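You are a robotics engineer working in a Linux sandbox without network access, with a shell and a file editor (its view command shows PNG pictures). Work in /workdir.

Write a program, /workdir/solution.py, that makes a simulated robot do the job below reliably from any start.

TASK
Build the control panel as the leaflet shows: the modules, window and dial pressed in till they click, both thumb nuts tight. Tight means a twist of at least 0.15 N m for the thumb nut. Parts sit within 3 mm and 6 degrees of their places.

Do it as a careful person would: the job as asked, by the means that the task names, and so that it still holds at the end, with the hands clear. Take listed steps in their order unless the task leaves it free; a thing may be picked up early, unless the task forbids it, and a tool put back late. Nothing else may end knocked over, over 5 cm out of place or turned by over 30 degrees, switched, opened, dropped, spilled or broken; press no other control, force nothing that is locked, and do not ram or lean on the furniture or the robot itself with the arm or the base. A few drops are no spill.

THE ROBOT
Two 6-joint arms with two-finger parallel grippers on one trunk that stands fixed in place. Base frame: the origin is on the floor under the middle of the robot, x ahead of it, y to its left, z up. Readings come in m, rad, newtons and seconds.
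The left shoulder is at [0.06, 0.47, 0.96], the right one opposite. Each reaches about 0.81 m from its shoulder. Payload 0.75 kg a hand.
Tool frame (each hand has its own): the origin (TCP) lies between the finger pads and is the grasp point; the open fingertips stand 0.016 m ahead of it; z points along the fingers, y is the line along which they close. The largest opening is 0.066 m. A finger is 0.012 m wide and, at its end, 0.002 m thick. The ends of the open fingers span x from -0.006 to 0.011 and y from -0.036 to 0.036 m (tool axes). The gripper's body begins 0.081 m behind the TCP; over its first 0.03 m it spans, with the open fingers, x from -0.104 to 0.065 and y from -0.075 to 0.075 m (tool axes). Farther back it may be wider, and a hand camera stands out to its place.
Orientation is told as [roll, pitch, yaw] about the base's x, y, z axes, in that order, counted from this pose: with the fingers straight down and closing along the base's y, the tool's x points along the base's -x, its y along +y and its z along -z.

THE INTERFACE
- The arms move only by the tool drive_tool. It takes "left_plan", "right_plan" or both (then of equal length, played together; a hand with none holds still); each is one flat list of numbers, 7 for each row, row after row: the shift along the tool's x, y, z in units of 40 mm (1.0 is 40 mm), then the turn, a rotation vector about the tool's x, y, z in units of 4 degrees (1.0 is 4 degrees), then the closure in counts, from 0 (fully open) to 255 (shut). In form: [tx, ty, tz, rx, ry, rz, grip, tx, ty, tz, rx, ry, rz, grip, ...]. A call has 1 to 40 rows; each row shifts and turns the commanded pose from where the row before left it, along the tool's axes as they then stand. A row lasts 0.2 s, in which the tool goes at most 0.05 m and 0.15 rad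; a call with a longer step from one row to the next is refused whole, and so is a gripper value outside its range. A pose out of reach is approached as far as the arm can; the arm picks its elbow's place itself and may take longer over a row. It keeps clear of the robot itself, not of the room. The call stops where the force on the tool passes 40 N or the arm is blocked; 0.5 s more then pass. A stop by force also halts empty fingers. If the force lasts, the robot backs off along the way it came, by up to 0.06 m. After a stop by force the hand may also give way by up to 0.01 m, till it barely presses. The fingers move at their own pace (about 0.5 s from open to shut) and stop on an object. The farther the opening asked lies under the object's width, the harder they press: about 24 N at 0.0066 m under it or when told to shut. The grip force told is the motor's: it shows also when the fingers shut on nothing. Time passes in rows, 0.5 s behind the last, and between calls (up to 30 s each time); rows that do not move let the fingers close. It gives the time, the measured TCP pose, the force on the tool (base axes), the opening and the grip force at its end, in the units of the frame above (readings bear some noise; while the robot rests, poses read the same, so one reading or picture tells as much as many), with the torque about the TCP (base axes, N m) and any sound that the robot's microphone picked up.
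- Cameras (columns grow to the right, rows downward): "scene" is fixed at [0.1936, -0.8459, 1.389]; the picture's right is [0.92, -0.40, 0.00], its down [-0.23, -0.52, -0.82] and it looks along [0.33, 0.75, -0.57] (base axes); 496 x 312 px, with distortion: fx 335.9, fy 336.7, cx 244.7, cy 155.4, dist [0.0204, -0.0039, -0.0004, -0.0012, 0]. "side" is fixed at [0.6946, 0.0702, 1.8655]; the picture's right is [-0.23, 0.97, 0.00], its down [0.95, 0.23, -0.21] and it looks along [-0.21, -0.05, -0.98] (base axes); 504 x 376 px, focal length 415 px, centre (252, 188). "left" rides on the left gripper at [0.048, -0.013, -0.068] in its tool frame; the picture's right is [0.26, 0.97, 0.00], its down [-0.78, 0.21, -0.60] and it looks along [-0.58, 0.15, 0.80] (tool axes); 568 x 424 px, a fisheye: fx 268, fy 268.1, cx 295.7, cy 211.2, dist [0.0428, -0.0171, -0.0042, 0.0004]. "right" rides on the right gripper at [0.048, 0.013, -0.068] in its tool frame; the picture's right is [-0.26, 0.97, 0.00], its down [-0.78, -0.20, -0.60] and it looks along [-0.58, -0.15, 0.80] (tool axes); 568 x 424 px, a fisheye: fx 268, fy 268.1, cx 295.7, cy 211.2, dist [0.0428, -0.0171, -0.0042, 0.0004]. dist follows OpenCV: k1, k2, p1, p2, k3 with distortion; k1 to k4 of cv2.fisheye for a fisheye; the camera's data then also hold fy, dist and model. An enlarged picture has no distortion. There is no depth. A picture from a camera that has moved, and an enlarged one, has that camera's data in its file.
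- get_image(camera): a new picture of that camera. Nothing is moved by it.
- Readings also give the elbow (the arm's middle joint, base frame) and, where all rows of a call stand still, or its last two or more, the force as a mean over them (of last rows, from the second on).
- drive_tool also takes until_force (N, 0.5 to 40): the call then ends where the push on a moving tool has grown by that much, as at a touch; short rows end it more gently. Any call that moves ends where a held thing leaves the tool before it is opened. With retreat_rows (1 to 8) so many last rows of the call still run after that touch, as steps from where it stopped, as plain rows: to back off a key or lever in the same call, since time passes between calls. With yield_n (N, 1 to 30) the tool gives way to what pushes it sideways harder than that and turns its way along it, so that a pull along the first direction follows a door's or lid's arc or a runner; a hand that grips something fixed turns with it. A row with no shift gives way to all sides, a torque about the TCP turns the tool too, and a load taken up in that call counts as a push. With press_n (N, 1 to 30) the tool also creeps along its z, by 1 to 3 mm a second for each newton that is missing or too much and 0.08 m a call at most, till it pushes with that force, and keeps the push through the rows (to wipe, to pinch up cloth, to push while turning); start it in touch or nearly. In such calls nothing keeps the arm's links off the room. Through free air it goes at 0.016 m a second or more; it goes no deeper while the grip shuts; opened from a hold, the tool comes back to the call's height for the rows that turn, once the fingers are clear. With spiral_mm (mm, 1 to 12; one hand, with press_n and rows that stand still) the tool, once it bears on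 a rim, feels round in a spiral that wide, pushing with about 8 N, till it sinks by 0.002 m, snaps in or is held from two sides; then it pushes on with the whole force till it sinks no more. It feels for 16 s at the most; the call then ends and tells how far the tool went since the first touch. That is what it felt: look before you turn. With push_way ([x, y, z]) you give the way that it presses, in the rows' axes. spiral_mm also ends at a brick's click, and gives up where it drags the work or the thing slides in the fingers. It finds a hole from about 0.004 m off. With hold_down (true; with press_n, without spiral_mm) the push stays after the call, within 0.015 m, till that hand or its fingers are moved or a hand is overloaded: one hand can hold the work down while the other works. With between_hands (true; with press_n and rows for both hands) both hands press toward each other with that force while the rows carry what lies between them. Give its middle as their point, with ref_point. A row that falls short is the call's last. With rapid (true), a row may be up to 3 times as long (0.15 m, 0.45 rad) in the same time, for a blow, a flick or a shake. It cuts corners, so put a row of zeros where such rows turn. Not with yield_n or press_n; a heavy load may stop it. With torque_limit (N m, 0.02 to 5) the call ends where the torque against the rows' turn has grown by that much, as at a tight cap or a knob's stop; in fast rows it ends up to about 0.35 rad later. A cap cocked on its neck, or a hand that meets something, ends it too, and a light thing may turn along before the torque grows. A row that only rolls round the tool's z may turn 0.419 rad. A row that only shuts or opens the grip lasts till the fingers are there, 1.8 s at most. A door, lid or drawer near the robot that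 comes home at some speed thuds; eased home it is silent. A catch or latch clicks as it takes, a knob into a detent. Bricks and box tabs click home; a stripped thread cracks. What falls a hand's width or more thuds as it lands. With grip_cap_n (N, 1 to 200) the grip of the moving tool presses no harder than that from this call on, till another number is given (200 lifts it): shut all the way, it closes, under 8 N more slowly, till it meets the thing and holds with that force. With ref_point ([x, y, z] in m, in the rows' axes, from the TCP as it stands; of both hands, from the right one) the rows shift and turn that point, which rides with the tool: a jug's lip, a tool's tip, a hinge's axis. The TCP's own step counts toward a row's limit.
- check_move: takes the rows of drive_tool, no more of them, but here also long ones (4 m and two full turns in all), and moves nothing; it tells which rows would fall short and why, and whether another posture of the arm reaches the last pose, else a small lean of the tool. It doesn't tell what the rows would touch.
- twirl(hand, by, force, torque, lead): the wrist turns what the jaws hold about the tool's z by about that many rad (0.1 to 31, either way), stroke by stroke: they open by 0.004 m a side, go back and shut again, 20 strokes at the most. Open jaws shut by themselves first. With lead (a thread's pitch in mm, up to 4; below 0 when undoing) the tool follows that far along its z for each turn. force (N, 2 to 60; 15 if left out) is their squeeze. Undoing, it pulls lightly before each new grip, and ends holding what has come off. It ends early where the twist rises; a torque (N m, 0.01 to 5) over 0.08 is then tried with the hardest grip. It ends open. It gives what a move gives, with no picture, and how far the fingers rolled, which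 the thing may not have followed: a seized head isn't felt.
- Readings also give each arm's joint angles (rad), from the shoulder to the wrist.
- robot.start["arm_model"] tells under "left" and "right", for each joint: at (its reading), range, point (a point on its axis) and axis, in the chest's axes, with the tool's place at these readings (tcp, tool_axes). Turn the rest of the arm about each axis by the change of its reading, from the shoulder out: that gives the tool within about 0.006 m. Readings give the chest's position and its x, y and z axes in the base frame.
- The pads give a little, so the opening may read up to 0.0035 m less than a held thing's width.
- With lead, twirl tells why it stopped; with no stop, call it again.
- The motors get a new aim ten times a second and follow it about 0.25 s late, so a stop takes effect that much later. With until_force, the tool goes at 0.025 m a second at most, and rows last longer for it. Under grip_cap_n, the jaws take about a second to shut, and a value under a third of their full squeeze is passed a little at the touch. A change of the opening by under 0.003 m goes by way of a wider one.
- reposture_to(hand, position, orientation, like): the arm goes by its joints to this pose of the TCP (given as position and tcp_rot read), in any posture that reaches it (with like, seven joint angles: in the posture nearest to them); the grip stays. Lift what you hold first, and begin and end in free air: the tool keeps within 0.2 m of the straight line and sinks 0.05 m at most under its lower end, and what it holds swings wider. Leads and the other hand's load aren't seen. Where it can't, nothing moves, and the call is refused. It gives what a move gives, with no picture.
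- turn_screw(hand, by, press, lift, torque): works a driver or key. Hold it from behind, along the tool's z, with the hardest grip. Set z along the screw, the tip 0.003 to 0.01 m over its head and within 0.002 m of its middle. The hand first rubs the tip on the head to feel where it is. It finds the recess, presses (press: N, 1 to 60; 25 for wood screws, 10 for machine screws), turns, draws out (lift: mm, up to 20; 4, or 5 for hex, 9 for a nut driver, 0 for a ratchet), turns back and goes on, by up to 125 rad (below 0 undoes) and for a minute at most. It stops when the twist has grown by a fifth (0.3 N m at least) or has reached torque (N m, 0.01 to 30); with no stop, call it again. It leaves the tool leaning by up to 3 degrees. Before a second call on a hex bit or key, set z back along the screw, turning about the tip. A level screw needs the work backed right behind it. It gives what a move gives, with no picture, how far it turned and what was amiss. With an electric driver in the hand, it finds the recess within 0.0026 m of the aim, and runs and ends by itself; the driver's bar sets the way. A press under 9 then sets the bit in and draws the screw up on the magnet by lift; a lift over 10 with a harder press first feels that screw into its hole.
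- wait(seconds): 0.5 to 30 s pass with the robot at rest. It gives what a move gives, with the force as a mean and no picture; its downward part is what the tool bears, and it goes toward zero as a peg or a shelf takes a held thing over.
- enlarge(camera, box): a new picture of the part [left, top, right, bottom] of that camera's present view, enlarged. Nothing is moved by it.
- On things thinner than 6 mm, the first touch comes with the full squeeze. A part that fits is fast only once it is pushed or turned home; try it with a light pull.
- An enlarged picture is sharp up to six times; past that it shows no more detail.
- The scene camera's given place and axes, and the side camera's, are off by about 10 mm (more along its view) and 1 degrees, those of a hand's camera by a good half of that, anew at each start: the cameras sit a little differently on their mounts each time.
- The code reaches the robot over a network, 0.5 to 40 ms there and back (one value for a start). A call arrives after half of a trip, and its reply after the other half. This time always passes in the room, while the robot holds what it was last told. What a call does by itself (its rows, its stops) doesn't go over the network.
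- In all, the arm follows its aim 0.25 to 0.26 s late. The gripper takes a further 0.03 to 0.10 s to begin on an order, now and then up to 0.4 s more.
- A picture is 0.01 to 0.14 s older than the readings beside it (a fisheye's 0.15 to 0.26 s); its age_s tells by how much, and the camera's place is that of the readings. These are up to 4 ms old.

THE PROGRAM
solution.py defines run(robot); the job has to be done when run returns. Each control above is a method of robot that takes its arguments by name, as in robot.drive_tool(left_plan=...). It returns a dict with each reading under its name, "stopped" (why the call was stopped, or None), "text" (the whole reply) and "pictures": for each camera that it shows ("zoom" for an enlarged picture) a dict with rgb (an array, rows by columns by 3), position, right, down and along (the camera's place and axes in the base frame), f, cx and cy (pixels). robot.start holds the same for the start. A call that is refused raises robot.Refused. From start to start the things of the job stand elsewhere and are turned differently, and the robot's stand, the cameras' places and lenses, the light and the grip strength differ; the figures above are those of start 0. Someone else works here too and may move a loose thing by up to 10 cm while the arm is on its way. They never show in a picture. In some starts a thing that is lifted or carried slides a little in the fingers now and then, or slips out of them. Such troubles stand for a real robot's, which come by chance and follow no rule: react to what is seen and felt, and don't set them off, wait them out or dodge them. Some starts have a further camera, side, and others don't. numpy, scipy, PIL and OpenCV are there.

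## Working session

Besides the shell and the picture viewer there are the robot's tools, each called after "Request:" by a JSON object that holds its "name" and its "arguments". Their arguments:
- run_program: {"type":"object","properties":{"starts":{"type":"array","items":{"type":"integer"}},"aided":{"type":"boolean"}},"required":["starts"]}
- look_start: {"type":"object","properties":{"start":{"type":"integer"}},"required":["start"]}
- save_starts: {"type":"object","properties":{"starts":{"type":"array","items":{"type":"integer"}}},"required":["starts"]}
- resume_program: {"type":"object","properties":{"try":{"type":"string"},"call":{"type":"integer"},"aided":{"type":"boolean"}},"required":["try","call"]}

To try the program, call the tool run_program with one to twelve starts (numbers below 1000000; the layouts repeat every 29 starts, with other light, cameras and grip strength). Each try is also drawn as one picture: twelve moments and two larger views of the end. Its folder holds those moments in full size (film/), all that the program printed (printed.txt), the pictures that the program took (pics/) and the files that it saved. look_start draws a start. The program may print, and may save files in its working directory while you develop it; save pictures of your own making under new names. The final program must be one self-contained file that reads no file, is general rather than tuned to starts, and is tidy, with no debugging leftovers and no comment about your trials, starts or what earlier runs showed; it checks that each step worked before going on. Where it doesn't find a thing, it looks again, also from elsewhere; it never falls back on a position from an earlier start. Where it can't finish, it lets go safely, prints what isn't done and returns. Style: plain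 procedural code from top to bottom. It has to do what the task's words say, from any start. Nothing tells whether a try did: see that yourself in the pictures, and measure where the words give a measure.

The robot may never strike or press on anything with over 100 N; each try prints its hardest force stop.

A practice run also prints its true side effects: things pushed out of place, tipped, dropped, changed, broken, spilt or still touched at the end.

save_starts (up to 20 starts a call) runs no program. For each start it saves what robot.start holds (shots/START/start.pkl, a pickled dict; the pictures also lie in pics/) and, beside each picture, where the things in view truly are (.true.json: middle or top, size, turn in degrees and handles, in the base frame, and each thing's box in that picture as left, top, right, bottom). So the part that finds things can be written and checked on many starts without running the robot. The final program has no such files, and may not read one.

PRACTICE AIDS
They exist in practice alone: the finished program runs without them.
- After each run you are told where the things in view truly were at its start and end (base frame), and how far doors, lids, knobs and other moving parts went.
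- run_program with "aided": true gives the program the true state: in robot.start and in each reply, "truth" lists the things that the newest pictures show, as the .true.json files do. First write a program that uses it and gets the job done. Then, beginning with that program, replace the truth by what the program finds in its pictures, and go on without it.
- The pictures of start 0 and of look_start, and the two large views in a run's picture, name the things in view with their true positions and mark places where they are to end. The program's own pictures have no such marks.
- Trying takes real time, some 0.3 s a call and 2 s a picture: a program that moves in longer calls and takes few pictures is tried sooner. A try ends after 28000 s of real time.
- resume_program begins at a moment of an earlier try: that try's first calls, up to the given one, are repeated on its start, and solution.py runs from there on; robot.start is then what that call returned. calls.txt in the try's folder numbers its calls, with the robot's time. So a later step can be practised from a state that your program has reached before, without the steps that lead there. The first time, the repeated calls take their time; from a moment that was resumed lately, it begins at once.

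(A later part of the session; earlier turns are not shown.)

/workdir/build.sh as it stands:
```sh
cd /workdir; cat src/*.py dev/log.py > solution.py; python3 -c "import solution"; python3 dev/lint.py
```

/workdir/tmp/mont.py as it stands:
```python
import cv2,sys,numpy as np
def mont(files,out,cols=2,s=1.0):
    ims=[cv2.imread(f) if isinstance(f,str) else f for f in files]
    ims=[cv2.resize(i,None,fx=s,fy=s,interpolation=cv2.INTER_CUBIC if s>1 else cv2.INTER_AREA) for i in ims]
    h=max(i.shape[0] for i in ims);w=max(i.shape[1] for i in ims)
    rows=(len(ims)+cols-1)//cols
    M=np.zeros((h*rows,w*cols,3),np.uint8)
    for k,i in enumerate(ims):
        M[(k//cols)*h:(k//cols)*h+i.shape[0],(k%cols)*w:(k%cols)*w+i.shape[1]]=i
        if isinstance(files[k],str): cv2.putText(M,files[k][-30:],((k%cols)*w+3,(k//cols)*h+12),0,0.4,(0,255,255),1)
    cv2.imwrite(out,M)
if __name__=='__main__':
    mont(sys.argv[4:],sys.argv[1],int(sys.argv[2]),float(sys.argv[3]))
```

```bash
cd /workdir && cat src/60_knowing.py src/80_job.py dev/log.py res.py
```

```text
# ---------------------------------------------------------------- keeping track of the things

def new_thing(name, pose=None):
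    return dict(KINDS[name], name=name, pose=pose, seat=None, failed=[])


def things_named(bench, name):
    return [thing for thing in bench["things"] if thing["name"] == name]


def middle_of(thing):
    return carry(thing["pose"], thing["model"]["middle"])


def is_large(thing):
    return thing["model"]["radius"] > 0.1


def neighbours(bench, thing, pose):
    """The things that may hide some of the thing at that pose."""
    return [(other["model"], other["pose"]) for other in bench["things"]
            if other is not thing and other["pose"] is not None
            and np.linalg.norm(other["pose"][:3, 3] - pose[:3, 3]) < thing["model"]["radius"] + other["model"]["radius"] + 0.04]


def nearest_arm(bench, point):
    return min(bench["arms"], key=lambda arm: np.linalg.norm(point - arm["shoulder"])
               + 0.3 * np.linalg.norm(point - tool_pose(arm)[:3, 3]))


def travel(bench, arm, pose):
    """Takes the tool and its load over all obstacles to the pose, or as near above it as there is room."""
    for other in bench["arms"]:
        if other is not arm:
            park(other)
    hold, start = bench["hold"], tool_pose(arm)
    points = np.vstack([hand_points(gap) for gap in (arm["gap"], FULL_GAP * (1 - arm["grip"] / 255))])
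    if hold:
        points = np.vstack([points, carry(inverse(hold["grip"]), hold["thing"]["model"]["skin"])])
    heights = widened(height_map(bench, [hold["thing"]] if hold else []), 15)

    def least_height(tool):
        spots = carry(tool, points)
        return tool[2, 3] + (heights[cells(spots)] - spots[:, 2]).max()

    top = max(least_height(tool) for tool in between(arm, start, pose, 0.4)) + 0.018
    over = [shifted(tool, max(top - tool[2, 3], 0) * Z) for tool in (start, pose)]
    move(arm, *over, pose, rest=2)
    if hold:
        hold["thing"]["pose"] = tool_pose(arm) @ inverse(hold["grip"])


def look_at(bench, arm, target, distance, margin, twist=0.0, lean=-5.0):
    """Takes an open hand's camera to about that distance from the target, and looks."""
    heights = widened(height_map(bench), 15)
    for distance in distance + np.arange(0, 0.1, 0.01):
        pose = viewpoint(arm, target, distance, twist, lean, slant=17)
        points = carry(pose, hand_points(FULL_GAP))
        if (points[:, 2] > heights[cells(points)] + 0.012).all():
            break
    set_gap(arm, FULL_GAP)
    travel(bench, arm, pose)
    return look(arm, target, margin)


def survey(bench, shift=0.0, twist=0.0):
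    """Pictures of the whole bench from above."""
    targets = [carry(bench["station"], np.array([x + shift, y, 0]))
               for x in np.arange(-0.45, 0.5, 0.18) for y in (-0.13, 0.04)]
    views = []
    for arm in bench["arms"][::-1]:
        for target in sorted((t for t in targets if t[1] * arm["shoulder"][1] > 0), key=lambda t: abs(t[1])):
            x, y, _ = target - arm["shoulder"]
            views.append(look_at(bench, arm, target, 0.29, 0.16, twist - np.arctan2(y, x) / DEG))
    return views


def is_taken(bench, thing, pose):
    """Whether something else is known to be where the thing is guessed to be."""
    middle = carry(pose, thing["model"]["middle"])
    x, y, _ = carry(inverse(bench["station"]), middle)
    if y < -0.27 or bench["fixtures"][cells(middle)] > bench["station"][2, 3] + 0.012:
        return True
    if any(np.hypot(*(body["section"][0][:2] - [x, y])) < 4 * MM for body in STATION["solids"]):
        return True
    if any(name == thing["name"] and np.linalg.norm((spot - middle)[:2]) < 0.01 for name, spot in bench["mistakes"]):
        return True
    return not is_large(thing) and any(
        (np.abs(carry(inverse(other["pose"]), middle) - other["model"]["middle"]) < other["model"]["size"] / 2
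         + 0.02 * np.abs(other["pose"][2, :3])).all()
        for other in bench["things"] if other["pose"] is not None and not (bench["begun"] and is_large(other)))


def search(bench, views, things):
    """Gives the things the most convincing poses that the views show for them."""
    options = []
    for name in dict.fromkeys(thing["name"] for thing in things):
        alike, guesses = [thing for thing in things if thing["name"] == name], []
        thing = alike[0]
        for score, pose in scan([views] if is_large(thing) else [[view] for view in views], thing, bench["station"]):
            known = any(np.linalg.norm(difference(pose, other)[:3]) < 8 * MM for _, other in guesses)
            if len(guesses) < len(alike) + 7 and not known and not is_taken(bench, thing, pose):
                guesses.append((score, pose))
        for score, guess in guesses[:1 if is_large(thing) else None]:
            support, pose = (1, guess) if is_large(thing) else identify(views, thing, guess, neighbours(bench, thing, guess))
            if score + support > 1.3:
                options.append((score + support + 0.4 * (thing["model"]["radius"] > 0.02), alike, pose))
    for score, alike, pose in sorted(options, key=lambda option: -option[0]):
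        thing = next((thing for thing in alike if thing["pose"] is None), None)
        if thing and not is_taken(bench, thing, pose):
            thing["pose"] = pose
            note(" search", thing["name"], score, middle_of(thing) / MM)


def take_stock(robot):
    """Calibrates the arms, and finds the station and the things on it."""
    arms = [make_arm(robot, name) for name in ("right", "left")]
    board = calibrate_arms(arms)
    station = frame(turn(-Z * np.pi / 2), board[:3, 3] + [0.137, 0, -0.009])
    bench = {"arms": arms, "station": station, "hold": None, "mistakes": [], "begun": False,
             "fixtures": np.full(MAP_SPOTS.shape[:2], station[2, 3], np.float32),
             "things": [new_thing("housing"), new_thing("circuit board", board)] + [new_thing(s[0]) for s in STEPS[1:]]}
    views = survey(bench)
    station = bench["station"] = scan([views], KINDS["station"], station, np.arange(-110, -70, 0.5) * DEG)[0][1]
    bench["fixtures"] = ground(station, MAP_SPOTS).astype(np.float32)
    stamp(bench["fixtures"], STATION, station)
    stamp(bench["fixtures"], LEAFLET, station @ LEAFLET_STAND)
    x, y = np.mgrid[-0.44:0.44:0.01, -0.21:0.1:0.01].reshape(2, -1)
    mat = carry(station, np.c_[x, y, 0 * x][np.abs(x) > 0.16])
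    for arm in arms:
        seen = [(view, pixels_of(view, mat)) for view in views if view["white"] is arm["white"]]
        colours = np.log(np.vstack([sample(v["smooth"], p[None])[0, in_sight(v, p)] for v, p in seen]) + 6)
        arm["white"][:] = np.median(colours - colours[:, 1:2], 0) + np.percentile(colours[:, 1], 70)
        note("arm", arm["errors"][:6] / DEG, arm["errors"][6:] / U, np.exp(arm["white"]))
    for large in (True, False):
        search(bench, views, [t for t in bench["things"] if t["pose"] is None and is_large(t) == large])
    return bench


def close_guesses(thing, pose, thorough):
    """The poses to try for a thing that lies about where the pose is."""
    model = thing["model"]
    if is_large(thing):
        tilts = (0, -3, 3, -6, 6, -10, 10)[:7 if thorough else 3]
        return [nudged(pose, np.r_[rise * MM * Z, pose[:3, :3] @ [2 * a, b, yaw] * DEG])
                for rise in (0, 7, -7) for a in tilts for b in tilts for yaw in (0, -1.5, 1.5)]
    return [pose] + [reoriented(model, pose, rotation) for rotation in orientations(thing, 15 if thorough else 90)]


def tidied(thing, pose):
    """Of the poses that look alike, one with its top up, and if it is round, with its y level."""
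    if thing["reversible"] and pose[2, 2] < 0:
        pose = reoriented(thing["model"], pose, pose[:3, :3] @ turn(np.pi * X))
    if not thing["folds"]:
        pose = pose @ frame(turn(Z * np.arctan2(pose[2, 1], pose[2, 0])))
    return pose


def with_mark(view, pose):
    """The dial's pose turned so that its y points to the red mark."""
    yaws = np.arange(0, 360) * DEG
    spots = np.array([8.5, 11, 14, 17, 19.5])[:, None, None] * np.c_[-np.sin(yaws), np.cos(yaws), 0 * yaws] + 18.7 * Z
    red, green, blue = np.log(sample(view["smooth"], pixels_of(view, carry(pose, spots * MM))) + 20).mean(0).T
    redness = ndimage.gaussian_filter1d(red - green, 4, mode="wrap")
    return pose @ frame(turn(Z * yaws[redness.argmax()])) if np.ptp(redness) > 0.04 else pose


def examine(bench, thing):
    """Looks closely at where the thing should be, if need be from several sides. Tells whether it is there."""
    arm, pose, radius, earlier = nearest_arm(bench, middle_of(thing)), thing["pose"], thing["model"]["radius"], []
    for twist, lean in ((0, 0), (70, 12), (-70, 12)):
        view = look_at(bench, arm, carry(pose, thing["model"]["middle"]), 0.14 + 0.7 * radius, radius + 0.022, twist, lean)
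        others = neighbours(bench, thing, pose)
        score, found = recognise(view, thing, close_guesses(thing, pose, False), 12, others)
        if score < 0.8:
            score, found = max((score, found), recognise(view, thing, close_guesses(thing, pose, True), 12, others),
                               key=lambda r: r[0] + 0.03 * (r[1] is found))
        found = tidied(thing, found)
        note(" examine", thing["name"], arm["name"], score, (carry(found, thing["model"]["middle"]) - middle_of(thing)) / MM,
             "tilt", np.arccos(found[2, 2]) / DEG, "foot", (carry(found, thing["model"]["skin"])[:, 2].min() - bench["station"][2, 3]) / MM)
        show(view, thing["model"], found, others, score)
        agreed = any(np.linalg.norm(found[:3, 3] - other[:3, 3]) < 5 * MM and found[:3, 2] @ other[:3, 2] > 0.99 for other in earlier)
        if score > 0.78 and found[2, 2] > 0.98 or score > 0.55 and agreed:
            thing["pose"] = with_mark(view, found) if thing["name"] == "dial" else found
            return True
        if score > 0.55:
            earlier.append(found)
            pose = found
    return False


def find(bench, thing):
    """Makes sure of the thing's pose: looks where it was, then round there, then over the whole bench."""
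    last = None if thing["pose"] is None else middle_of(thing)
    if last is not None and examine(bench, thing):
        return
    for attempt in range(last is None, 3):
        if attempt:
            views = survey(bench, 0.09 * attempt - 0.135, 60 * attempt - 90)
        else:
            last[2] = bench["station"][2, 3]
            views = [look_at(bench, nearest_arm(bench, last), last, 0.27, 0.16, twist) for twist in (-45, 45)]
        bench["mistakes"] = []
        for _ in range(2):
            thing["pose"] = None
            search(bench, views, [thing])
            if thing["pose"] is None:
                break
            if examine(bench, thing):
                return
            bench["mistakes"].append((thing["name"], middle_of(thing)))
    thing["pose"] = None
    raise LookupError(f"the {thing['name']} isn't found")


def place_panel(bench, pose):
    """Moves the housing and all that is fitted to it."""
    for thing in bench["things"]:
        if thing["seat"] is not None:
            thing["pose"] = pose @ thing["seat"]


def panel_top(bench):
    """The uppermost large part of the panel."""
    return [thing for thing in bench["things"] if thing["seat"] is not None and is_large(thing)][-1]


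def sight_panel(bench, view):
    """Brings the panel's pose up to date from a view. Tells whether the view shows it."""
    top = panel_top(bench)
    others = neighbours(bench, top, top["pose"])
    for shift, angle in ((7, 1.5), (24, 9)):
        found = seek(view, top["model"], top["pose"], shift, angle, others)
        note(" panel", found["share"], difference(found["pose"], top["pose"]) / U)
        if found["share"] > 0.6:
            place_panel(bench, found["pose"] @ inverse(top["seat"]))
            show(view, top["model"], found["pose"], others, found["share"])
            return True
    show(view, top["model"], found["pose"], others, found["share"])
    return False


def find_panel(bench):
    """Looks at the panel from above, and seeks it if it has been moved. Gives the view."""
    top = panel_top(bench)
    for twist in (0, 60, -60):
        view = look_at(bench, nearest_arm(bench, middle_of(top)), middle_of(top), 0.26, 0.2, twist)
        if sight_panel(bench, view):
            return view
        yaws = yaw_of(top["pose"]) + np.arange(-45, 45, 1.5) * DEG
        for score, pose in scan([[view]], top, shifted(bench["station"], top["seat"][2, 3] * Z), yaws)[:1]:
            if score > 0.6:
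                place_panel(bench, pose @ inverse(top["seat"]))
    raise LookupError("the housing isn't found")


def find_front(bench):
    """Turns the housing's frame so that its front is the long wall with the light label."""
    housing = bench["things"][0]
    find(bench, housing)
    if housing["pose"][0, 1] < 0:
        housing["pose"] = housing["pose"] @ frame(turn(np.pi * Z))
    x, z = np.mgrid[-60:61:2, 6:15:2] * MM
    wall = carry(housing["pose"], np.dstack([x, 0 * x - 51 * MM, z]))
    view = look_at(bench, nearest_arm(bench, wall[30, 2]), wall[30, 2], 0.2, 0.08, lean=25)
    light = np.log(sample(view["smooth"], pixels_of(view, wall)).mean(2) + 6)
    contrast = np.median(light[np.abs(x) < 0.024]) - np.median(light[np.abs(x) > 0.032])
    note(" label", contrast)
    housing["seat"] = np.eye(4)
    if contrast < 0.2:
        housing["pose"] = housing["pose"] @ frame(turn(np.pi * Z))


# ---------------------------------------------------------------- the job

def handiest_place(bench, seats, leeway):
    """Where the panel can be slid to so that the seats lie best in reach, and how much better that is."""
    housing = bench["things"][0]
    pose, station = housing["pose"], bench["station"]
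    heights = height_map(bench, [thing for thing in bench["things"] if thing["seat"] is not None])
    room = cv2.distanceTransform((np.abs(heights - station[2, 3]) < MM).astype(np.uint8), cv2.DIST_L2, 3) * CELL
    border = carry(pose, rim(HOUSING["solids"][0]["section"], 4 * MM)[0])
    x, y = np.mgrid[-0.25:0.251:0.005, -0.06:0.031:0.005].reshape(2, -1)
    shifts = np.vstack([np.zeros(3), np.c_[x, y, 0 * x] @ station[:3, :3].T])
    spots = carry(pose, np.array(seats) * MM) + shifts[:, None]
    spans = np.min([np.linalg.norm((spots - arm["shoulder"])[..., :2], axis=2) for arm in bench["arms"]], 0)
    costs = ((np.maximum(spans - 0.565, 0) / leeway) ** 2).mean(1) + np.linalg.norm(shifts, axis=1) / 0.2
    needed = min(room[cells(border)].min() - MM, 8 * MM)
    for i in np.argsort(costs):
        if room[cells(border + np.linspace(0, shifts[i], 30)[:, None])].min() >= needed:
            return shifted(pose, shifts[i]), costs[0] - costs[i]


def slide_panel(bench, target):
    """Grips a bare stud and slides the panel toward the target pose."""
    housing = bench["things"][0]
    grips = grips_of(housing)[0]
    zones = danger_zones(height_map(bench, [housing]))
    way = np.linalg.norm((target @ grips - housing["pose"] @ grips)[:, :2, 3], axis=1)
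    onward = np.array([strain(arm, target @ grips) for arm in bench["arms"]]) + (way.max() - way) / 0.003
    choice = best_grip(bench, housing, onward, zones)
    arm = choice["arm"]
    note(" slide panel", arm["name"], choice["cost"], difference(target, housing["pose"]) / U)
    grasp(bench, housing, choice)
    step = difference(target, housing["pose"]) * [1, 1, 0, 0, 0, 1]
    grip = inverse(housing["pose"]) @ tool_pose(arm)
    try:
        move(arm, nudged(housing["pose"], step) @ grip, pace=0.15)
        place_panel(bench, nudged(housing["pose"], step))
    finally:
        release(bench, arm, choice["gap"])
    find_panel(bench)
    note(" slid panel", difference(target, housing["pose"]) / U)


def bring_into_reach(bench, seats, leeway):
    for _ in range(4):
        target, gain = handiest_place(bench, seats, leeway)
        if gain < 0.15:
            break
        slide_panel(bench, target)


def is_seated(bench, thing, seat):
    misses = [difference(thing["pose"], goal) for goal in goals_of(bench, thing, seat)]
    miss = min(misses, key=lambda m: np.linalg.norm(m[3:]))
    if not thing["folds"] and thing["name"] != "dial":
        miss[5] = 0
    note(" seated?", miss / U)
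    return np.linalg.norm(miss[:3]) < 3.5 * MM and np.linalg.norm(miss[3:]) < 5 * DEG


def fit_part(bench, number):
    """Does one step of the leaflet, looking and trying again till it is done."""
    name, place = STEPS[number]
    seat = frame(None, np.array(place) * MM)
    spot = carry(bench["things"][0]["pose"], seat[:3, 3])
    loose = [thing for thing in things_named(bench, name) if thing["seat"] is None]
    thing = min(loose, key=lambda t: 9 if t["pose"] is None else np.linalg.norm(middle_of(t) - spot))
    for attempt in range(7):
        try:
            note("STEP", number, name, attempt, "call", calls(bench))
            if name == "thumb nut":
                bring_into_reach(bench, [place], 0.015)
            elif number == 1:
                bring_into_reach(bench, [place for _, place in STEPS], 0.07)
            find(bench, thing)
            if np.linalg.norm(difference(thing["pose"], bench["things"][0]["pose"] @ seat)[:3]) < 0.03:
                arm = nearest_arm(bench, middle_of(thing))
                if not is_large(thing) and not sight_panel(bench, look(arm, middle_of(thing), 0.14)):
                    find_panel(bench)
                if is_seated(bench, thing, seat):
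                    thing["seat"] = seat
                    note("DONE", name, thing.get("fast"))
                    return
            carry_toward_seat(bench, thing, seat)
        except RuntimeError as trouble:
            note("TROUBLE", str(trouble)[:150])
            let_go(bench)
    raise LookupError(f"the {name} doesn't get into its seat")


def run(robot):
    robot = Log(robot)
    bench = take_stock(robot)
    find_front(bench)
    bench["begun"] = True
    for number in range(len(STEPS)):
        fit_part(bench, number)
    for arm in bench["arms"]:
        park(arm)


import pickle, time, os
np.set_printoptions(precision=2,suppress=True,linewidth=200)
LOG=[]
class Log:
    def __init__(s,robot):
        s.r=robot; s.start=robot.start; s.Refused=robot.Refused; s.f=open('log.pkl','wb'); s.put('start',{},robot.start); s.last=robot.start; s.n=0; s.shown=0; LOG.append(s)
    def put(s,name,kw,r):
        q={k:(v if k!='pictures' else {c:{a:b for a,b in p.items() if a!='rgb'} for c,p in v.items()}) for k,v in r.items()}
        pickle.dump((name,kw,q,time.time()),s.f); s.f.flush()
    def __getattr__(s,name):
        def f(**kw):
            r=getattr(s.r,name)(**kw); s.put(name,kw,r); s.n+=1
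            if 'left_position' in r:
                s.last=r
                x=[l for l in r['text'].split('\n') if l.strip() and not l.startswith(('left_','right_','time','chest','left joints','right joints'))]
                if x and name not in('enlarge','get_image'): note('   TEXT',' | '.join(x)[:400])
            return r
        return f
U=np.repeat([MM,DEG],3)
def note(*a): print(LOG[0].n,*[('%.2f'%x if isinstance(x,(float,np.floating)) else ' '.join(str(np.round(x,1)).split()) if isinstance(x,np.ndarray) else x) for x in a],file=open('notes.txt','a'))
def calls(bench):
    b=dict(bench,fixtures=None,arms=[dict(a,robot=None) for a in bench['arms']],things=[{k:v for k,v in t.items() if k not in KINDS[t['name']]} for t in bench['things']])
    pickle.dump(b,open('state%04d.pkl'%LOG[0].n,'wb'))
    return '%d t=%d cpu=%d'%(LOG[0].n,LOG[0].last['time'],time.process_time())
def show(view,model,pose,others,score):
    im=(255*(np.clip(view['smooth'],0,255)/255)**.7).astype(np.uint8)[...,::-1].copy()
    for u in outline(view,model,pose,others,limit=900)['pixels']: cv2.circle(im,tuple(int(x) for x in np.round(u*16)),12,(255,0,255),-1,cv2.LINE_AA,4)
    cv2.putText(im,'%d %.2f'%(LOG[0].n,score),(4,28),0,1,(0,255,255),2); cv2.imwrite('v%04d.jpg'%LOG[0].n,im)
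def truth(arm,name):
    if 'truth' not in arm['robot'].start: return
    T=arm['robot'].get_image(camera='side' if 'side' in arm['robot'].start['pictures'] else 'scene')['truth']
    H=[t for t in T if t['name']=='panel housing']; C=[t for t in T if t['name'].replace('push ','').replace(' module','')==name]
    if H and C:
        H=H[0]; t=min(C,key=lambda t:np.linalg.norm(t['centre']-tool_pose(arm)[:3,3])); d=turn(-Z*H['yaw']*DEG)@(np.array(t['centre'])-H['centre'])
        note('   TRUE',name,d[:2]/MM,'foot',(t['foot_top_z'][0]-.749)/MM,'yaw',t['yaw']-H['yaw'],'tilt',t['tilt'],'housing',H['centre'][:2],H['yaw'])
def resume(robot,blob,n,aided):
    import base64
    b=pickle.loads(base64.b64decode(blob)); robot.n=n
    if aided: robot.start=dict(robot.start,truth=[],pictures={})
    for a in b['arms']: a['robot']=robot
    b['things']=[dict(KINDS[t['name']],**t) for t in b['things']]; K=b['station']
    F=b['fixtures']=ground(K,MAP_SPOTS).astype(np.float32); stamp(F,STATION,K); stamp(F,LEAFLET,K@LEAFLET_STAND); robot.last={'time':0}
    return b
# usage: res.py RUN START CALL  -> solution.py that resumes there
import sys,pickle,base64,glob,numpy as np,os
os.system('sh /workdir/build.sh')
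r,s,n=map(int,sys.argv[1:4]); b=pickle.load(open('/workdir/runs/%03d_start%d/state%04d.pkl'%(r,s,n),'rb'))
for a in b['arms']: a['lens']=dict(a['lens'],rgb=np.zeros((424,568,0)))
k=sum(t['seat'] is not None for t in b['things'])-1
t=open('/workdir/solution.py').read()
a=t.index('    bench = take_stock(robot)\n'); e=t.index('    bench["begun"] = True')
t=t[:a]+'    bench = resume(robot,%r,%d,%r)\n'%(base64.b64encode(pickle.dumps(b)),n,len(sys.argv)<5)+t[e:].replace('for number in range(len(STEPS))','for number in range(%d,len(STEPS))'%k)
open('/workdir/solution.py','w').write(t)
```

```bash
cd /workdir && cat src/70_handling.py
```

```text
# ---------------------------------------------------------------- picking up and putting down

def approach(arm, pose, tolerance, rise=0.02):
    """Comes down on the pose, anew with a corrected aim till the tool rests within tolerance mm of it."""
    correction = np.zeros(6)
    for attempt in range(5):
        aim = nudged(pose, correction)
        move(arm, shifted(aim, rise * Z), shifted(aim, 0.4 * rise * Z), aim, rest=1)
        miss = difference(pose, tool_pose(arm))
        note("  approach", attempt, miss / U)
        if np.linalg.norm(miss[:3] * [1, 1, 0.6]) < (tolerance + 0.15 * attempt) * MM:
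            break
        correction += miss * (0.8, 0.5)[attempt > 0]


def relax(arm, rest=0):
    """Takes the push off the tool, leaving it where it is."""
    return push(arm, [(tool_pose(arm), np.zeros(3))], LAG.mean(0), rest)


def lift(arm, height):
    """Raises the tool straight up, first taking up the joints' lag."""
    pose = tool_pose(arm)
    push(arm, [(pose, 3 * Z)], LAG.mean(0))
    move(arm, shifted(pose, 0.3 * height * Z), shifted(pose, height * Z), pace=0.4)


def grasp(bench, thing, choice):
    """Closes the fingers on the thing, after a last look at it from just above."""
    arm = choice["arm"]
    set_gap(arm, choice["gap"])
    travel(bench, arm, shifted(thing["pose"] @ choice["reach"], 0.035 * Z))
    if thing["seat"] is not None:
        seen = sight_panel(bench, look(arm, carry(thing["pose"] @ choice["reach"], PAD), 0.12))
    else:
        target = carry(thing["pose"] @ choice["reach"], PAD) if is_large(thing) else middle_of(thing)
        view, others = look(arm, target, min(thing["model"]["radius"], 0.1) + 0.02), neighbours(bench, thing, thing["pose"])
        score, pose = recognise(view, thing, [shifted(thing["pose"], z * MM * Z) for z in (0, -3, 3)], 9, others)
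        note(" hover", score, difference(pose, thing["pose"]) / U)
        show(view, thing["model"], pose, others, score)
        seen = score > 0.5
        thing["pose"] = pose if seen else thing["pose"]
    if not seen:
        raise RuntimeError(f"the {thing['name']} isn't where it was")
    approach(arm, thing["pose"] @ choice["reach"], 2.2)
    set_gap(arm, 0)
    drive(arm, [], 3)
    note(" gap", arm["gap"] / MM, choice["width"] / MM)
    if not choice["width"] - 4 * MM < arm["gap"] < choice["width"] + 6 * MM:
        release(bench, arm, choice["gap"])
        raise RuntimeError(f"the fingers missed the {thing['name']}")


def release(bench, arm, gap):
    """Opens the fingers where they are, and lifts them clear."""
    hold, bench["hold"] = bench["hold"], None
    relax(arm)
    if hold:
        hold["thing"]["pose"] = tool_pose(arm) @ inverse(hold["grip"])
    set_gap(arm, gap)
    drive(arm, [], 3)
    lift(arm, 0.035)


def check_hold(bench):
    """Measures how the thing lies in the fingers."""
    hold = bench["hold"]
    arm, thing = hold["arm"], hold["thing"]
    if arm["gap"] < hold["width"] - 4 * MM:
        raise RuntimeError(f"the {thing['name']} has slipped out of the fingers")
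    pad = carry(tool_pose(arm), PAD)
    target = pad if is_large(thing) else carry(tool_pose(arm) @ inverse(hold["grip"]), thing["model"]["middle"])
    view = look(arm, target, min(thing["model"]["radius"], 0.1) + 0.012)
    tool = tool_pose(arm)
    for pitches, cants in (((0, -4, 4), (0, -4, 4)), (np.arange(-45, 46, 5), np.arange(-30, 31, 5))):
        turns = [turn(np.array([cant, pitch, 0]) * DEG) for pitch in pitches for cant in cants]
        guesses = [tool @ frame(rotation, PAD - rotation @ PAD) @ inverse(hold["grip"]) for rotation in turns]
        score, pose = recognise(view, thing, guesses, 7)
        note(" hold", score, difference(inverse(tool) @ pose, inverse(hold["grip"])) / U)
        if score > 0.7:
            break
    show(view, thing["model"], pose, (), score)
    if score < 0.45:
        raise RuntimeError(f"the {thing['name']} can't be made out between the fingers")
    thing["pose"], hold["grip"] = pose, inverse(pose) @ tool


def set_down(bench, pose):
    """Puts the held thing down at about that pose."""
    hold = bench["hold"]
    arm = hold["arm"]
    move(arm, shifted(pose @ hold["grip"], 8 * MM * Z), shifted(pose @ hold["grip"], 3 * MM * Z), pace=0.4)
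    tool = tool_pose(arm)
    drop = (pose @ hold["grip"])[2, 3] - tool[2, 3]
    push(arm, [(shifted(tool, (drop - depth * MM) * Z), -force * Z) for depth, force in ((-1, 0), (1, 0), (2.5, 2))], arm["lag"])
    note(" set down", difference(tool_pose(arm), pose @ hold["grip"]) / U)
    release(bench, arm, opening(hold["width"], 7))


def let_go(bench):
    """Ends a try that went wrong: puts down what is held, and lifts the hands clear."""
    hold = bench["hold"]
    if hold:
        arm, thing = hold["arm"], hold["thing"]
        thing["pose"] = tool_pose(arm) @ inverse(hold["grip"])
        try:
            relax(arm, 2)
            if arm["gap"] > 3 * MM:
                pose = best_stopover(bench, hold, hold["stops"])[1]
                travel(bench, arm, shifted(pose @ hold["grip"], 0.02 * Z))
                set_down(bench, pose)
            else:
                middle = middle_of(thing)
                thing["pose"] = resting(thing["model"], thing["pose"][:3, :3], middle, height_map(bench, [thing])[cells(middle)])
        except RuntimeError:
            release(bench, arm, opening(hold["width"], 5))
        bench["hold"] = None
    for arm in bench["arms"]:
        if tool_pose(arm)[2, 3] < bench["station"][2, 3] + 0.06:
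            lift(arm, 0.04)


# ---------------------------------------------------------------- fitting parts to their seats

# How far above its seat a part first meets the socket or the peg that it goes into or over, in mm.
SOCKET_DEPTH = {"selector switch": 4.7, "display": 4.7, "buzzer": 3.9, "coding plug": 4.7, "relay": 4.7,
                "grey button": 9.9, "green button": 9.9, "red button": 9.9, "window": 4.5}
PEG_HEIGHT = {"circuit board": 22, "light ring": 24, "fascia": 15, "thumb nut": 12, "dial": 12}
CLICKING = ("selector switch", "display", "buzzer", "coding plug", "relay", "window", "dial")


def height_over(hold, goal):
    """How far the held thing is above the goal, in mm."""
    return ((tool_pose(hold["arm"]) @ inverse(hold["grip"]))[2, 3] - goal[2, 3]) / MM


def slide_into_socket(hold, goal):
    """Dips the part's leading corner into the socket, draws it against the far wall, and rights the part."""
    arm, thing = hold["arm"], hold["thing"]
    (_, _, *half), is_round = thing["model"]["solids"][0]["section"]
    inward = unit((arm["shoulder"] - goal[:3, 3]) @ goal[:3, :2])
    way = inward if is_round else np.sign(inward)
    corner = carry(goal, np.r_[way * half, 0])
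    tilt = np.cross(Z, goal[:3, :2] @ (way * MM / half))
    way, depth = goal[:3, :2] @ way, SOCKET_DEPTH[thing["name"]]

    def tool(tipping, ahead, height):
        rotation = turn(tipping * tilt)
        return frame(rotation, corner - rotation @ corner + (ahead * way + (depth + height) * Z) * MM) @ goal @ hold["grip"]

    approach(arm, tool(1, -3.5, 3), 1.8, 0.016)
    lag = arm["lag"]
    stages = [(1, -3.5, 0, 0, 0), (1, -3.5, -1.5, 2, 0), (1, -3.5, -1.5, 2, 0),
              (1, -2, -1.5, 2, 0.5), (1, 0, -2, 2, 1), (1, 1, -2, 2, 1.5), (1, 2, -2, 2, 2), (1, 2, -2, 2, 2),
              (0.7, 1, -2, 2, 2), (0.4, 1, -2, 2, 1.5), (0.15, 1, -3, 2, 1), (0, 1, -4, 2, 0.5), (-0.15, 0.5, -4, 3, 0), (0, 0.5, -4, 3, 0)]
    push(arm, [(tool(*place), along * unit(way) - down * Z) for *place, down, along in stages], lag, 1)
    note(" slid", height_over(hold, goal), difference(tool_pose(arm) @ inverse(hold["grip"]), goal) / U)
    return height_over(hold, goal) < depth - 1.5


def lower_onto_peg(hold, goal):
    """Lowers the part over its peg, feeling round for it with a light push."""
    arm, height = hold["arm"], PEG_HEIGHT[hold["thing"]["name"]]
    approach(arm, shifted(goal @ hold["grip"], (height + 3) * MM * Z), 1.0)
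    tool, lag = tool_pose(arm), arm["lag"]
    tool = shifted(tool, -height_over(hold, goal) * MM * Z)
    for radius in (0, 1.5, 2.5):
        ways = [np.array([np.cos(a), np.sin(a), 0]) for a in np.linspace(0, 2 * np.pi, 13 if radius else 2)]
        push(arm, [(shifted(tool, (radius * way + (height - 3) * Z) * MM), 0.4 * radius * way - 1.5 * Z)
                   for way in [*ways, 0 * Z]], lag, 1)
        note(" peg", radius, height_over(hold, goal), difference(tool_pose(arm) @ inverse(hold["grip"]), goal) / U)
        if height_over(hold, goal) < height - 2.5:
            tool = tool_pose(arm)
            push(arm, [(shifted(tool, -drop * MM * Z), -Z) for drop in np.linspace(0, height_over(hold, goal), 7)], lag, 1)
            note(" down", height_over(hold, goal), difference(tool_pose(arm) @ inverse(hold["grip"]), goal) / U)
            return True
    return False


def press_down(arm):
    """Presses ever harder till a click is heard. Tells whether it was."""
    tool, clicks = tool_pose(arm), arm["clicks"]
    for force in (6, 12, 18, 24, 30):
        reply = push(arm, [(tool, -(force - 3) * Z), (tool, -force * Z)], LAG.mean(0), 1)
        note("  press", force, difference(tool_pose(arm), tool) / U, np.array(reply[arm["name"] + "_ft_force"]))
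        if arm["clicks"] > clicks or reply["stopped"]:
            break
    relax(arm)
    return arm["clicks"] > clicks


def tighten(arm):
    """Runs the held nut down its stud till it is tight. Tells whether it is."""
    for _ in range(6):
        reply = arm["robot"].twirl(hand=arm["name"], by=31, force=15, torque=0.25, lead=1)
        take_readings(arm, reply)
        arm["lag"] = np.zeros(6)
        note(" twirl", tool_pose(arm)[:3, 3] / MM, arm["gap"] / MM)
        if reply["stopped"]:
            return True
    return False


def goals_of(bench, thing, seat):
    """The poses in which the thing sits right on the seat."""
    goal = bench["things"][0]["pose"] @ seat
    turns = thing["alike"][:1 if thing["name"] == "dial" else None]
    return np.array([reoriented(thing["model"], goal, (goal @ other)[:3, :3]) for other in turns])


def put_in_seat(bench, seat, which):
    """Brings the held part into its seat, and presses or turns it home."""
    hold = bench["hold"]
    arm, thing = hold["arm"], hold["thing"]
    name = thing["name"]
    hover = max(SOCKET_DEPTH.get(name, 0), PEG_HEIGHT.get(name, 0), 32 * (name == "circuit board")) + 20
    for attempt in range(3):
        over = shifted(goals_of(bench, thing, seat)[which] @ hold["grip"], hover * MM * Z)
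        if attempt:
            lift(arm, 0.015)
            move(arm, over, rest=2)
        else:
            travel(bench, arm, over)
        check_hold(bench)
        if not sight_panel(bench, look(arm, goals_of(bench, thing, seat)[0][:3, 3], 0.13)):
            raise RuntimeError("the panel isn't where it was")
        clicks = arm["clicks"]
        if (slide_into_socket if name in SOCKET_DEPTH else lower_onto_peg)(hold, goals_of(bench, thing, seat)[which]):
            break
        truth(arm, name)
    else:
        raise RuntimeError(f"the {name} doesn't go into its seat")
    truth(arm, name)
    if name in CLICKING:
        thing["fast"] = arm["clicks"] > clicks or press_down(arm)
    if name == "thumb nut":
        thing["fast"] = tighten(arm)
    release(bench, arm, opening(hold["width"], 3))
    truth(arm, name)


def carry_toward_seat(bench, thing, seat):
    """Takes the part into its seat, or to the next stopover on the way."""
    thing["origin"], thing["fast"] = thing["pose"], False
    choice, stops = plan_route(bench, thing, goals_of(bench, thing, seat))
    if choice["cost"] >= HOPELESS:
        raise RuntimeError(f"there is no way to grip the {thing['name']}")
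    arm, reach = choice["arm"], thing["pose"] @ choice["reach"]
    note(" plan", arm["name"], choice["cost"], "lean", np.arccos(min(1, -reach[2, 2])) / DEG, "width", choice["width"] / MM, "stretch", stretch(arm, reach) / MM)
    thing["failed"].append(reach[:3, :3])
    grasp(bench, thing, choice)
    hold = bench["hold"] = dict(choice, thing=thing, stops=stops)
    lift(arm, 0.03)
    drive(arm, [], 1)
    check_hold(bench)
    zones = danger_zones(height_map(bench, [thing]))
    (cost,), (which,) = seating_costs(arm, thing, goals_of(bench, thing, seat), hold["grip"][None], [hold["width"]], zones)
    detour, pose = best_stopover(bench, hold, stops)
    note(" seat cost", cost, "detour", detour)
    if cost < detour + 1.5:
        put_in_seat(bench, seat, which)
    else:
        travel(bench, arm, shifted(pose @ hold["grip"], 0.02 * Z))
        check_hold(bench)
        set_down(bench, pose)
    thing["failed"].pop()
```

```bash
cd /workdir && grep -n "TEXT" runs/017_start3/notes.txt | sed 's/.*TEXT//' | tr '|' '\n' | sed 's/[-0-9.]\+/N/g' | sort | uniq -c | sort -rn | cut -c1-220 | head -20; cat src/35_finding.py | sed -n 1,156p
```

```text
    111  N left joints allow a turn about the tool's z of: [N, N] 
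    110  stops so far: N, the hardest at N N
     27  N left joints allow a turn about the tool's z of: [N, N]
     14  N right joints allow a turn about the tool's z of: [N, N]
      1  stops so far: N, the hardest at N N 
      1  stopped in row N (left hand): the force on the tool passed its limit at N N (the readings are from after the stop); the commanded pose is now the measured one


# ---------------------------------------------------------------- finding things

def ground(station, spots):
    """The height of the mat, or of the table beside it."""
    x, y = np.moveaxis((spots[..., :2] - station[:2, 3]) @ station[:2, :2], -1, 0)
    low = STATION["corners"][0]
    return station[2, 3] + low[2] * ((np.abs(x) > -low[0]) | (y < low[1]))


def pixels_of(view, points):
    return project(view, carry(inverse(view["pose"]), points))


def has_colour(view, colours, bounds):
    """How well the colours lie within the bounds, from 0 to 1."""
    red, green, blue = np.moveaxis(np.log(colours + 6) - view["white"], -1, 0)
    shades = np.stack([red - green, blue - green, green], -1)
    outside = np.maximum(bounds[:, 0] - shades, shades - bounds[:, 1]) / [0.03, 0.03, 0.3]
    return np.clip(0.5 - outside.max(-1), 0, 1)


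def upward(axis):
    """The least turn that brings the axis upright."""
    about = np.cross(axis, Z) + 1e-9 * X
    return turn(about / np.linalg.norm(about) * np.arccos(np.clip(axis[2], -1, 1)))


def resting(model, rotation, spot, height):
    """The pose of a model so turned, with its middle over the spot and its lowest point at the height."""
    return frame(rotation, [*(spot[:2] - rotation[:2] @ model["middle"]), height - (model["skin"] @ rotation[2]).min()])


def level_maps(views, bounds, spots, heights):
    """The edges' doubled directions and the colour's match, as the views show them at these heights."""
    total, count = np.zeros((*heights.shape, 3), np.float32), np.full(heights.shape, 1e-6, np.float32)
    for view in views:
        pixels = pixels_of(view, np.dstack([spots, heights]))
        image = cv2.GaussianBlur(sample(view["smooth"], pixels), (0, 0), 0.5)
        seen = in_sight(view, pixels.reshape(-1, 2)).reshape(heights.shape)
        total += np.dstack([directions(image, view["noise"]), has_colour(view, image, bounds)]) * seen[..., None]
        count += seen
    return total / count[..., None]


def field_of(view):
    """The lower and upper corner of the stretch of bench that the view shows well."""
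    half = 0.35 * min(view["free"].shape) / view["f"] * np.linalg.norm(view["target"] - view["pose"][:3, 3])
    return view["target"][:2] + [[-half], [half]]


def templates(model, pose, cell, yaws):
    """The model's outline and patch, seen from above, as kernels for level_maps; one set for each yaw."""
    half = int(model["radius"] / cell) + 5
    line = outline({"pose": frame(np.diag([1, -1, -1]), 5 * Z), "f": 5 / cell, "centre": 0}, model, pose, clip=False)
    places = line["pixels"] @ [1, -1j]
    wanted = (line["normals"] @ [1, -1j]) ** 2 * line["weight"] / line["weight"].sum()
    window = np.dstack(np.meshgrid(*[np.arange(-half, half + 1) * cell] * 2))
    inside = np.isfinite(top_heights(model, pose, window.reshape(-1, 2))).reshape(window.shape[:2])
    border = ndimage.binary_dilation(inside, iterations=4) & ~inside
    patch = (0.4 * inside / inside.sum() - 0.15 * border / border.sum()).astype(np.float32)
    kernels = []
    for yaw in yaws:
        turned, edges = np.round(places * np.exp(1j * yaw)), np.zeros(patch.shape, np.complex64)
        np.add.at(edges, (half + turned.imag.astype(int), half + turned.real.astype(int)), wanted * np.exp(2j * yaw))
        turning = cv2.getRotationMatrix2D((half, half), -yaw / DEG, 1)
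        kernels.append((edges.real.copy(), edges.imag.copy(), cv2.warpAffine(patch, turning, patch.shape)))
    return np.median(carry(pose, line["points"])[:, 2]), kernels


def scan(groups, kind, station, yaws=None):
    """The poses at which the kind's outline and colour best match a group of views, the best first."""
    model, found = kind["model"], []
    cell, foot = np.clip(model["radius"] / 18, MM, 2 * MM), model["corners"][0, 2]
    for up in kind["ups"]:
        folds = kind["folds"] if up[2] else 1 if model is SELECTOR else 2
        turns = np.arange(0, 2 * np.pi / folds, 2.5 * cell / model["radius"]) if folds else np.zeros(1)
        turns = turns if yaws is None else yaws
        level, kernels = templates(model, resting(model, upward(up), np.zeros(2), foot), cell, turns)
        for views in groups:
            corners = np.vstack([field_of(view) for view in views])
            spots = np.dstack(np.meshgrid(*[np.arange(*ends, cell) for ends in zip(corners.min(0), corners.max(0))]))
            floor = ground(station, spots)
            maps = cv2.split(level_maps(views, kind["colour"], spots, cv2.blur(floor, (31, 31)) + level))
            if cv2.blur(maps[2], (7, 7)).max() < 0.4:
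                continue
            best, best_yaw = np.full(floor.shape, -1, np.float32), np.zeros(floor.shape)
            for yaw, kernel in zip(turns, kernels):
                score = sum(cv2.filter2D(m, -1, k, borderType=cv2.BORDER_CONSTANT) for m, k in zip(maps, kernel))
                best_yaw[score > best] = yaw
                best = np.maximum(best, score)
            for i, j in np.argwhere((best == cv2.dilate(best, np.ones((11, 11)))) & (best > 0.35)):
                pose = resting(model, turn(Z * best_yaw[i, j]) @ upward(up), spots[i, j], floor[i, j] + foot)
                found.append((best[i, j] + 0.05 * up[2], pose))
    return sorted(found, key=lambda f: -f[0])


def colour_share(view, kind, pose):
    """How much of the thing's side that faces the camera has its colour."""
    model = kind["model"]
    eye = carry(inverse(pose), view["pose"][:3, 3])
    ways = unit(model["middle"] + 0.7 * (model["skin"] - model["middle"]) - eye)
    lengths = first_hit(model, np.broadcast_to(eye, ways.shape), ways)
    pixels = pixels_of(view, carry(pose, eye + ways[np.isfinite(lengths)]))
    pixels = pixels[in_sight(view, pixels)]
    return has_colour(view, sample(view["smooth"], pixels[None]), kind["colour"]).mean() if len(pixels) else 0.0


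def identify(views, kind, guess, others):
    """Fits a guess in all views that show it. Gives how convincing it is, and its pose."""
    model = kind["model"]
    middle = carry(guess, model["middle"][None])
    results = []
    for view in views:
        if in_sight(view, pixels_of(view, middle))[0]:
            pose = slide(view, model, guess, 0.005 * view["f"] / np.linalg.norm(middle - view["pose"][:3, 3]), 1, others)[1]
            found = fit(view, model, pose, spread(2, 8), others, 8)
            if found["share"]:
                results.append((found["share"] + 0.6 * colour_share(view, kind, found["pose"]), found["pose"]))
    if not results:
        return 0.0, guess
    return np.mean([score for score, _ in results]), max(results, key=lambda r: r[0])[1]


def orientations(kind, step):
    """The ways in which a thing can lie, with its tilt in steps of so many degrees."""
    folds = kind["folds"]
    for tilt in np.arange(0, 181 - 90 * kind["reversible"], step) * DEG:
        on_end = abs(np.sin(tilt)) < 0.01
        sides = [0] if on_end or not folds else np.arange(0, 359 / folds, step / np.sin(tilt)) * DEG
        yaws = np.arange(0, 359 / (folds or 359) if on_end else 359, 6 if kind["model"]["radius"] > 0.03 else 10) * DEG
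        for side in sides:
            for yaw in yaws:
                yield turn(Z * yaw) @ turn(-Y * tilt) @ turn(-Z * side)


def reoriented(model, pose, rotation):
    """The pose with another rotation and the same middle."""
    return frame(rotation, carry(pose, model["middle"]) - rotation @ model["middle"])


def recognise(view, kind, guesses, shift, others=()):
    """The best of the guesses, each free to be shift mm off. Gives how convincing it is, and its pose."""
    model = kind["model"]
    scale = view["f"] / np.linalg.norm(carry(guesses[0], model["middle"]) - view["pose"][:3, 3])
    shrink = int(np.clip(min(model["radius"], 0.025) * scale / 18, 2, 8))
    slid = sorted((slide(view, model, guess, shift * MM * scale, shrink, others) for guess in guesses),
                  key=lambda s: -s[0] - 0.02 * s[1][2, 2])
    results = []
    for _, pose in slid[:10]:
        found = fit(view, model, pose, spread(4, 8), others, 3 * shrink + 4)
        found = fit(view, model, found["pose"], spread(2, 4), others, 8)
        colour = min(1.0, 0.5 + 2.5 * colour_share(view, kind, found["pose"]))
        results.append((found["share"] * colour, found["pose"]))
    return max(results, key=lambda r: r[0] + 0.02 * r[1][2, 2])
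```

```bash
cd /workdir && grep -v TEXT runs/017_start3/notes.txt | sed -n 22,75p | cut -c1-170; cat dev/an.py | head -40; ls dev
```

```text
 examine housing left 0.76 [-4.1 -1.3 -0.1] tilt 0.71 foot -1.76
     pic 64
 examine housing left 0.85 [-3.2 -0.8 -1.1] tilt 0.85 foot -2.88
     pic 66
 label 0.85
STEP 0 circuit board 0 call 68 t=137 cpu=61
 examine circuit board left 0.95 [-0.4 0. 0.1] tilt 0.54 foot 8.00
     pic 70
 plan left 0.07 lean 0.54 width 19.70 stretch 406.51
 hover 0.90 [-0.8 -0.4 0.4 -0.3 0.4 -0.2]
     pic 72
  approach 0 [-1.8 -0.7 -6.1 -0.3 0.1 -0.2]
  approach 1 [ 1.5 -2. -6.4 0.2 0.4 0.2]
  approach 2 [-3.6 2.4 -6.4 0.5 0.8 0.2]
  approach 3 [-2.4 1.2 -6.1 0.3 0.5 0.2]
TROUBLE stopped in row 4 (left hand): the force on the tool passed its limit at 41 N (the readings are from after the stop); the commanded pose is now the mea
STEP 0 circuit board 1 call 79 t=151 cpu=62
 examine circuit board left 0.95 [ 3.5 -2.4 -0.7] tilt 0.48 foot 7.81
     pic 81
 plan left 0.21 lean 0.48 width 19.70 stretch 409.91
 hover 0.93 [-0.7 0.6 0.3 -0.1 0.2 -0. ]
     pic 83
  approach 0 [-1.2 1.1 0.5 0.5 0.2 -0. ]
 gap 18.50 19.70
 hold 0.88 [ 0.7 0. -1.4 0. 0.6 0.2]
     pic 89
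 seat cost 0.21 detour 2.65
 hold 0.88 [-0. 0.1 0.2 0. 0.1 0. ]
     pic 91
 panel 0.98 [3.3 0.8 0. 0. 0.1 0.6]
     pic 92
  approach 0 [ 2.2 -0. 3.6 0.1 -0.4 0.1]
  approach 1 [ 0.2 -0. -0.5 0. 0. -0.1]
 peg 0 21.95 [-0.5 0.6 22. -0.1 -0.1 0.2]
 peg 1.50 13.31 [-2.4 3.1 13.3 0.2 0.6 0.6]
 down 11.07 [-1.2 3. 11.1 0.2 0.3 0.8]
   TRUE circuit board [1. 2.] foot 7.00 yaw -1.00 tilt 5 housing [0.527, 0.205] -91.00
   TRUE circuit board [0.9 2. ] foot 6.00 yaw 0.00 tilt 5 housing [0.528, 0.204] -92.00
STEP 0 circuit board 2 call 103 t=179 cpu=64
 examine circuit board left 0.94 [ 0.3 -3.1 0.9] tilt 4.78 foot 6.51
     pic 105
 seated? [-1.7 0.4 12.4 5. 2.2 -3.2]
 plan left 0.25 lean 4.78 width 19.70 stretch 532.73
 hover 0.92 [-0.7 0.9 0. -0. 0. -0. ]
     pic 107
  approach 0 [ 0.1 0.1 2.2 0.1 -0.1 0.2]
 gap 18.10 19.70
 hold 0.89 [-0.7 0.2 -2.5 -0.3 -0.2 -0.1]
     pic 113
 seat cost 0.26 detour 2.65
 hold 0.89 [-0. -0.1 -0. 0.1 0.1 -0. ]
     pic 115
 panel 0.00 [ 1.2 0.7 0.1 -0. -0. 1.5]
 panel 0.95 [ 0. 10. 10.1 0.2 0.2 0. ]
import pickle,glob,numpy as np,json,cv2,sys
from scipy.spatial.transform import Rotation as Rot
sys.path.insert(0,'/workdir/tmp')
from mont import mont
np.set_printoptions(precision=3,suppress=True,linewidth=200)
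def rundir(n):
    if isinstance(n,tuple): return glob.glob('/workdir/runs/%03d_start%d'%n)[0]
    return n if isinstance(n,str) else sorted(glob.glob('/workdir/runs/%03d_*'%n))[0]
def load(n):
    out=[]
    with open(rundir(n)+'/log.pkl','rb') as f:
        while True:
            try: out.append(pickle.load(f))
            except (EOFError,pickle.UnpicklingError): break
    return out
def fk(m,q,chest=(0,0,.96)):
    R=np.eye(3);t=np.zeros(3);A=[];P=[]
    for i in (0,1,3,4,5,6):
        a=np.array(m['axis'][i]);a/=np.linalg.norm(a);p=np.array(m['point'][i])
        A.append(R@a);P.append(R@p+t)
        Ri=Rot.from_rotvec(a*(q[i]-m['at'][i])).as_matrix()
        t=R@(p-Ri@p)+t;R=R@Ri
    p=R@np.array(m['tcp'])+t
    A=np.array(A);P=np.array(P)
    J=np.vstack([np.cross(A,p-P).T,A.T])
    return p+chest,R@np.array(m['tool_axes']).T,J
def lib(pattern='[0-9]*'):
    g={}
    for f in sorted(glob.glob('/workdir/src/%s.py'%pattern)): exec(compile(open(f).read(),f,'exec'),g)
    return g
def pic(run,name):
    if isinstance(name,int): name='%03d_zoom'%name
    b=rundir(run)+'/pics/'+name
    p=json.load(open(b+'.json')); p['rgb']=cv2.imread(b+'.png')[...,::-1].copy()
    for k in ('position','right','down','along'): p[k]=np.array(p[k])
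    T=np.eye(4); U,_,V=np.linalg.svd(np.array([p['right'],p['down'],p['along']]).T); T[:3,:3]=U@V; T[:3,3]=p['position']; p['T']=T
    return p
def truth(run):
    T={}
    for t in load(run)[0][2]['truth']: T.setdefault(t['name'],[]).append(t)
an.py
base.py
c1.py
c10.py
c11.py
c12.py
c13.py
c2.py
c3.py
c4.py
c5.py
c6.py
c7.py
c8.py
c9.py
cad.py
cal.pkl
calx.pkl
cv.py
e1.py
e10.py
e2.py
e3.py
e4.py
e5.py
e6.py
e7.py
e8.py
e9.py
h.py
lint.py
log.py
p1.py
s0.py
s1.py
s10.py
s11.py
s2.py
s3.py
s4.py
s5.py
s6.py
s7.py
s8.py
s9.py
```

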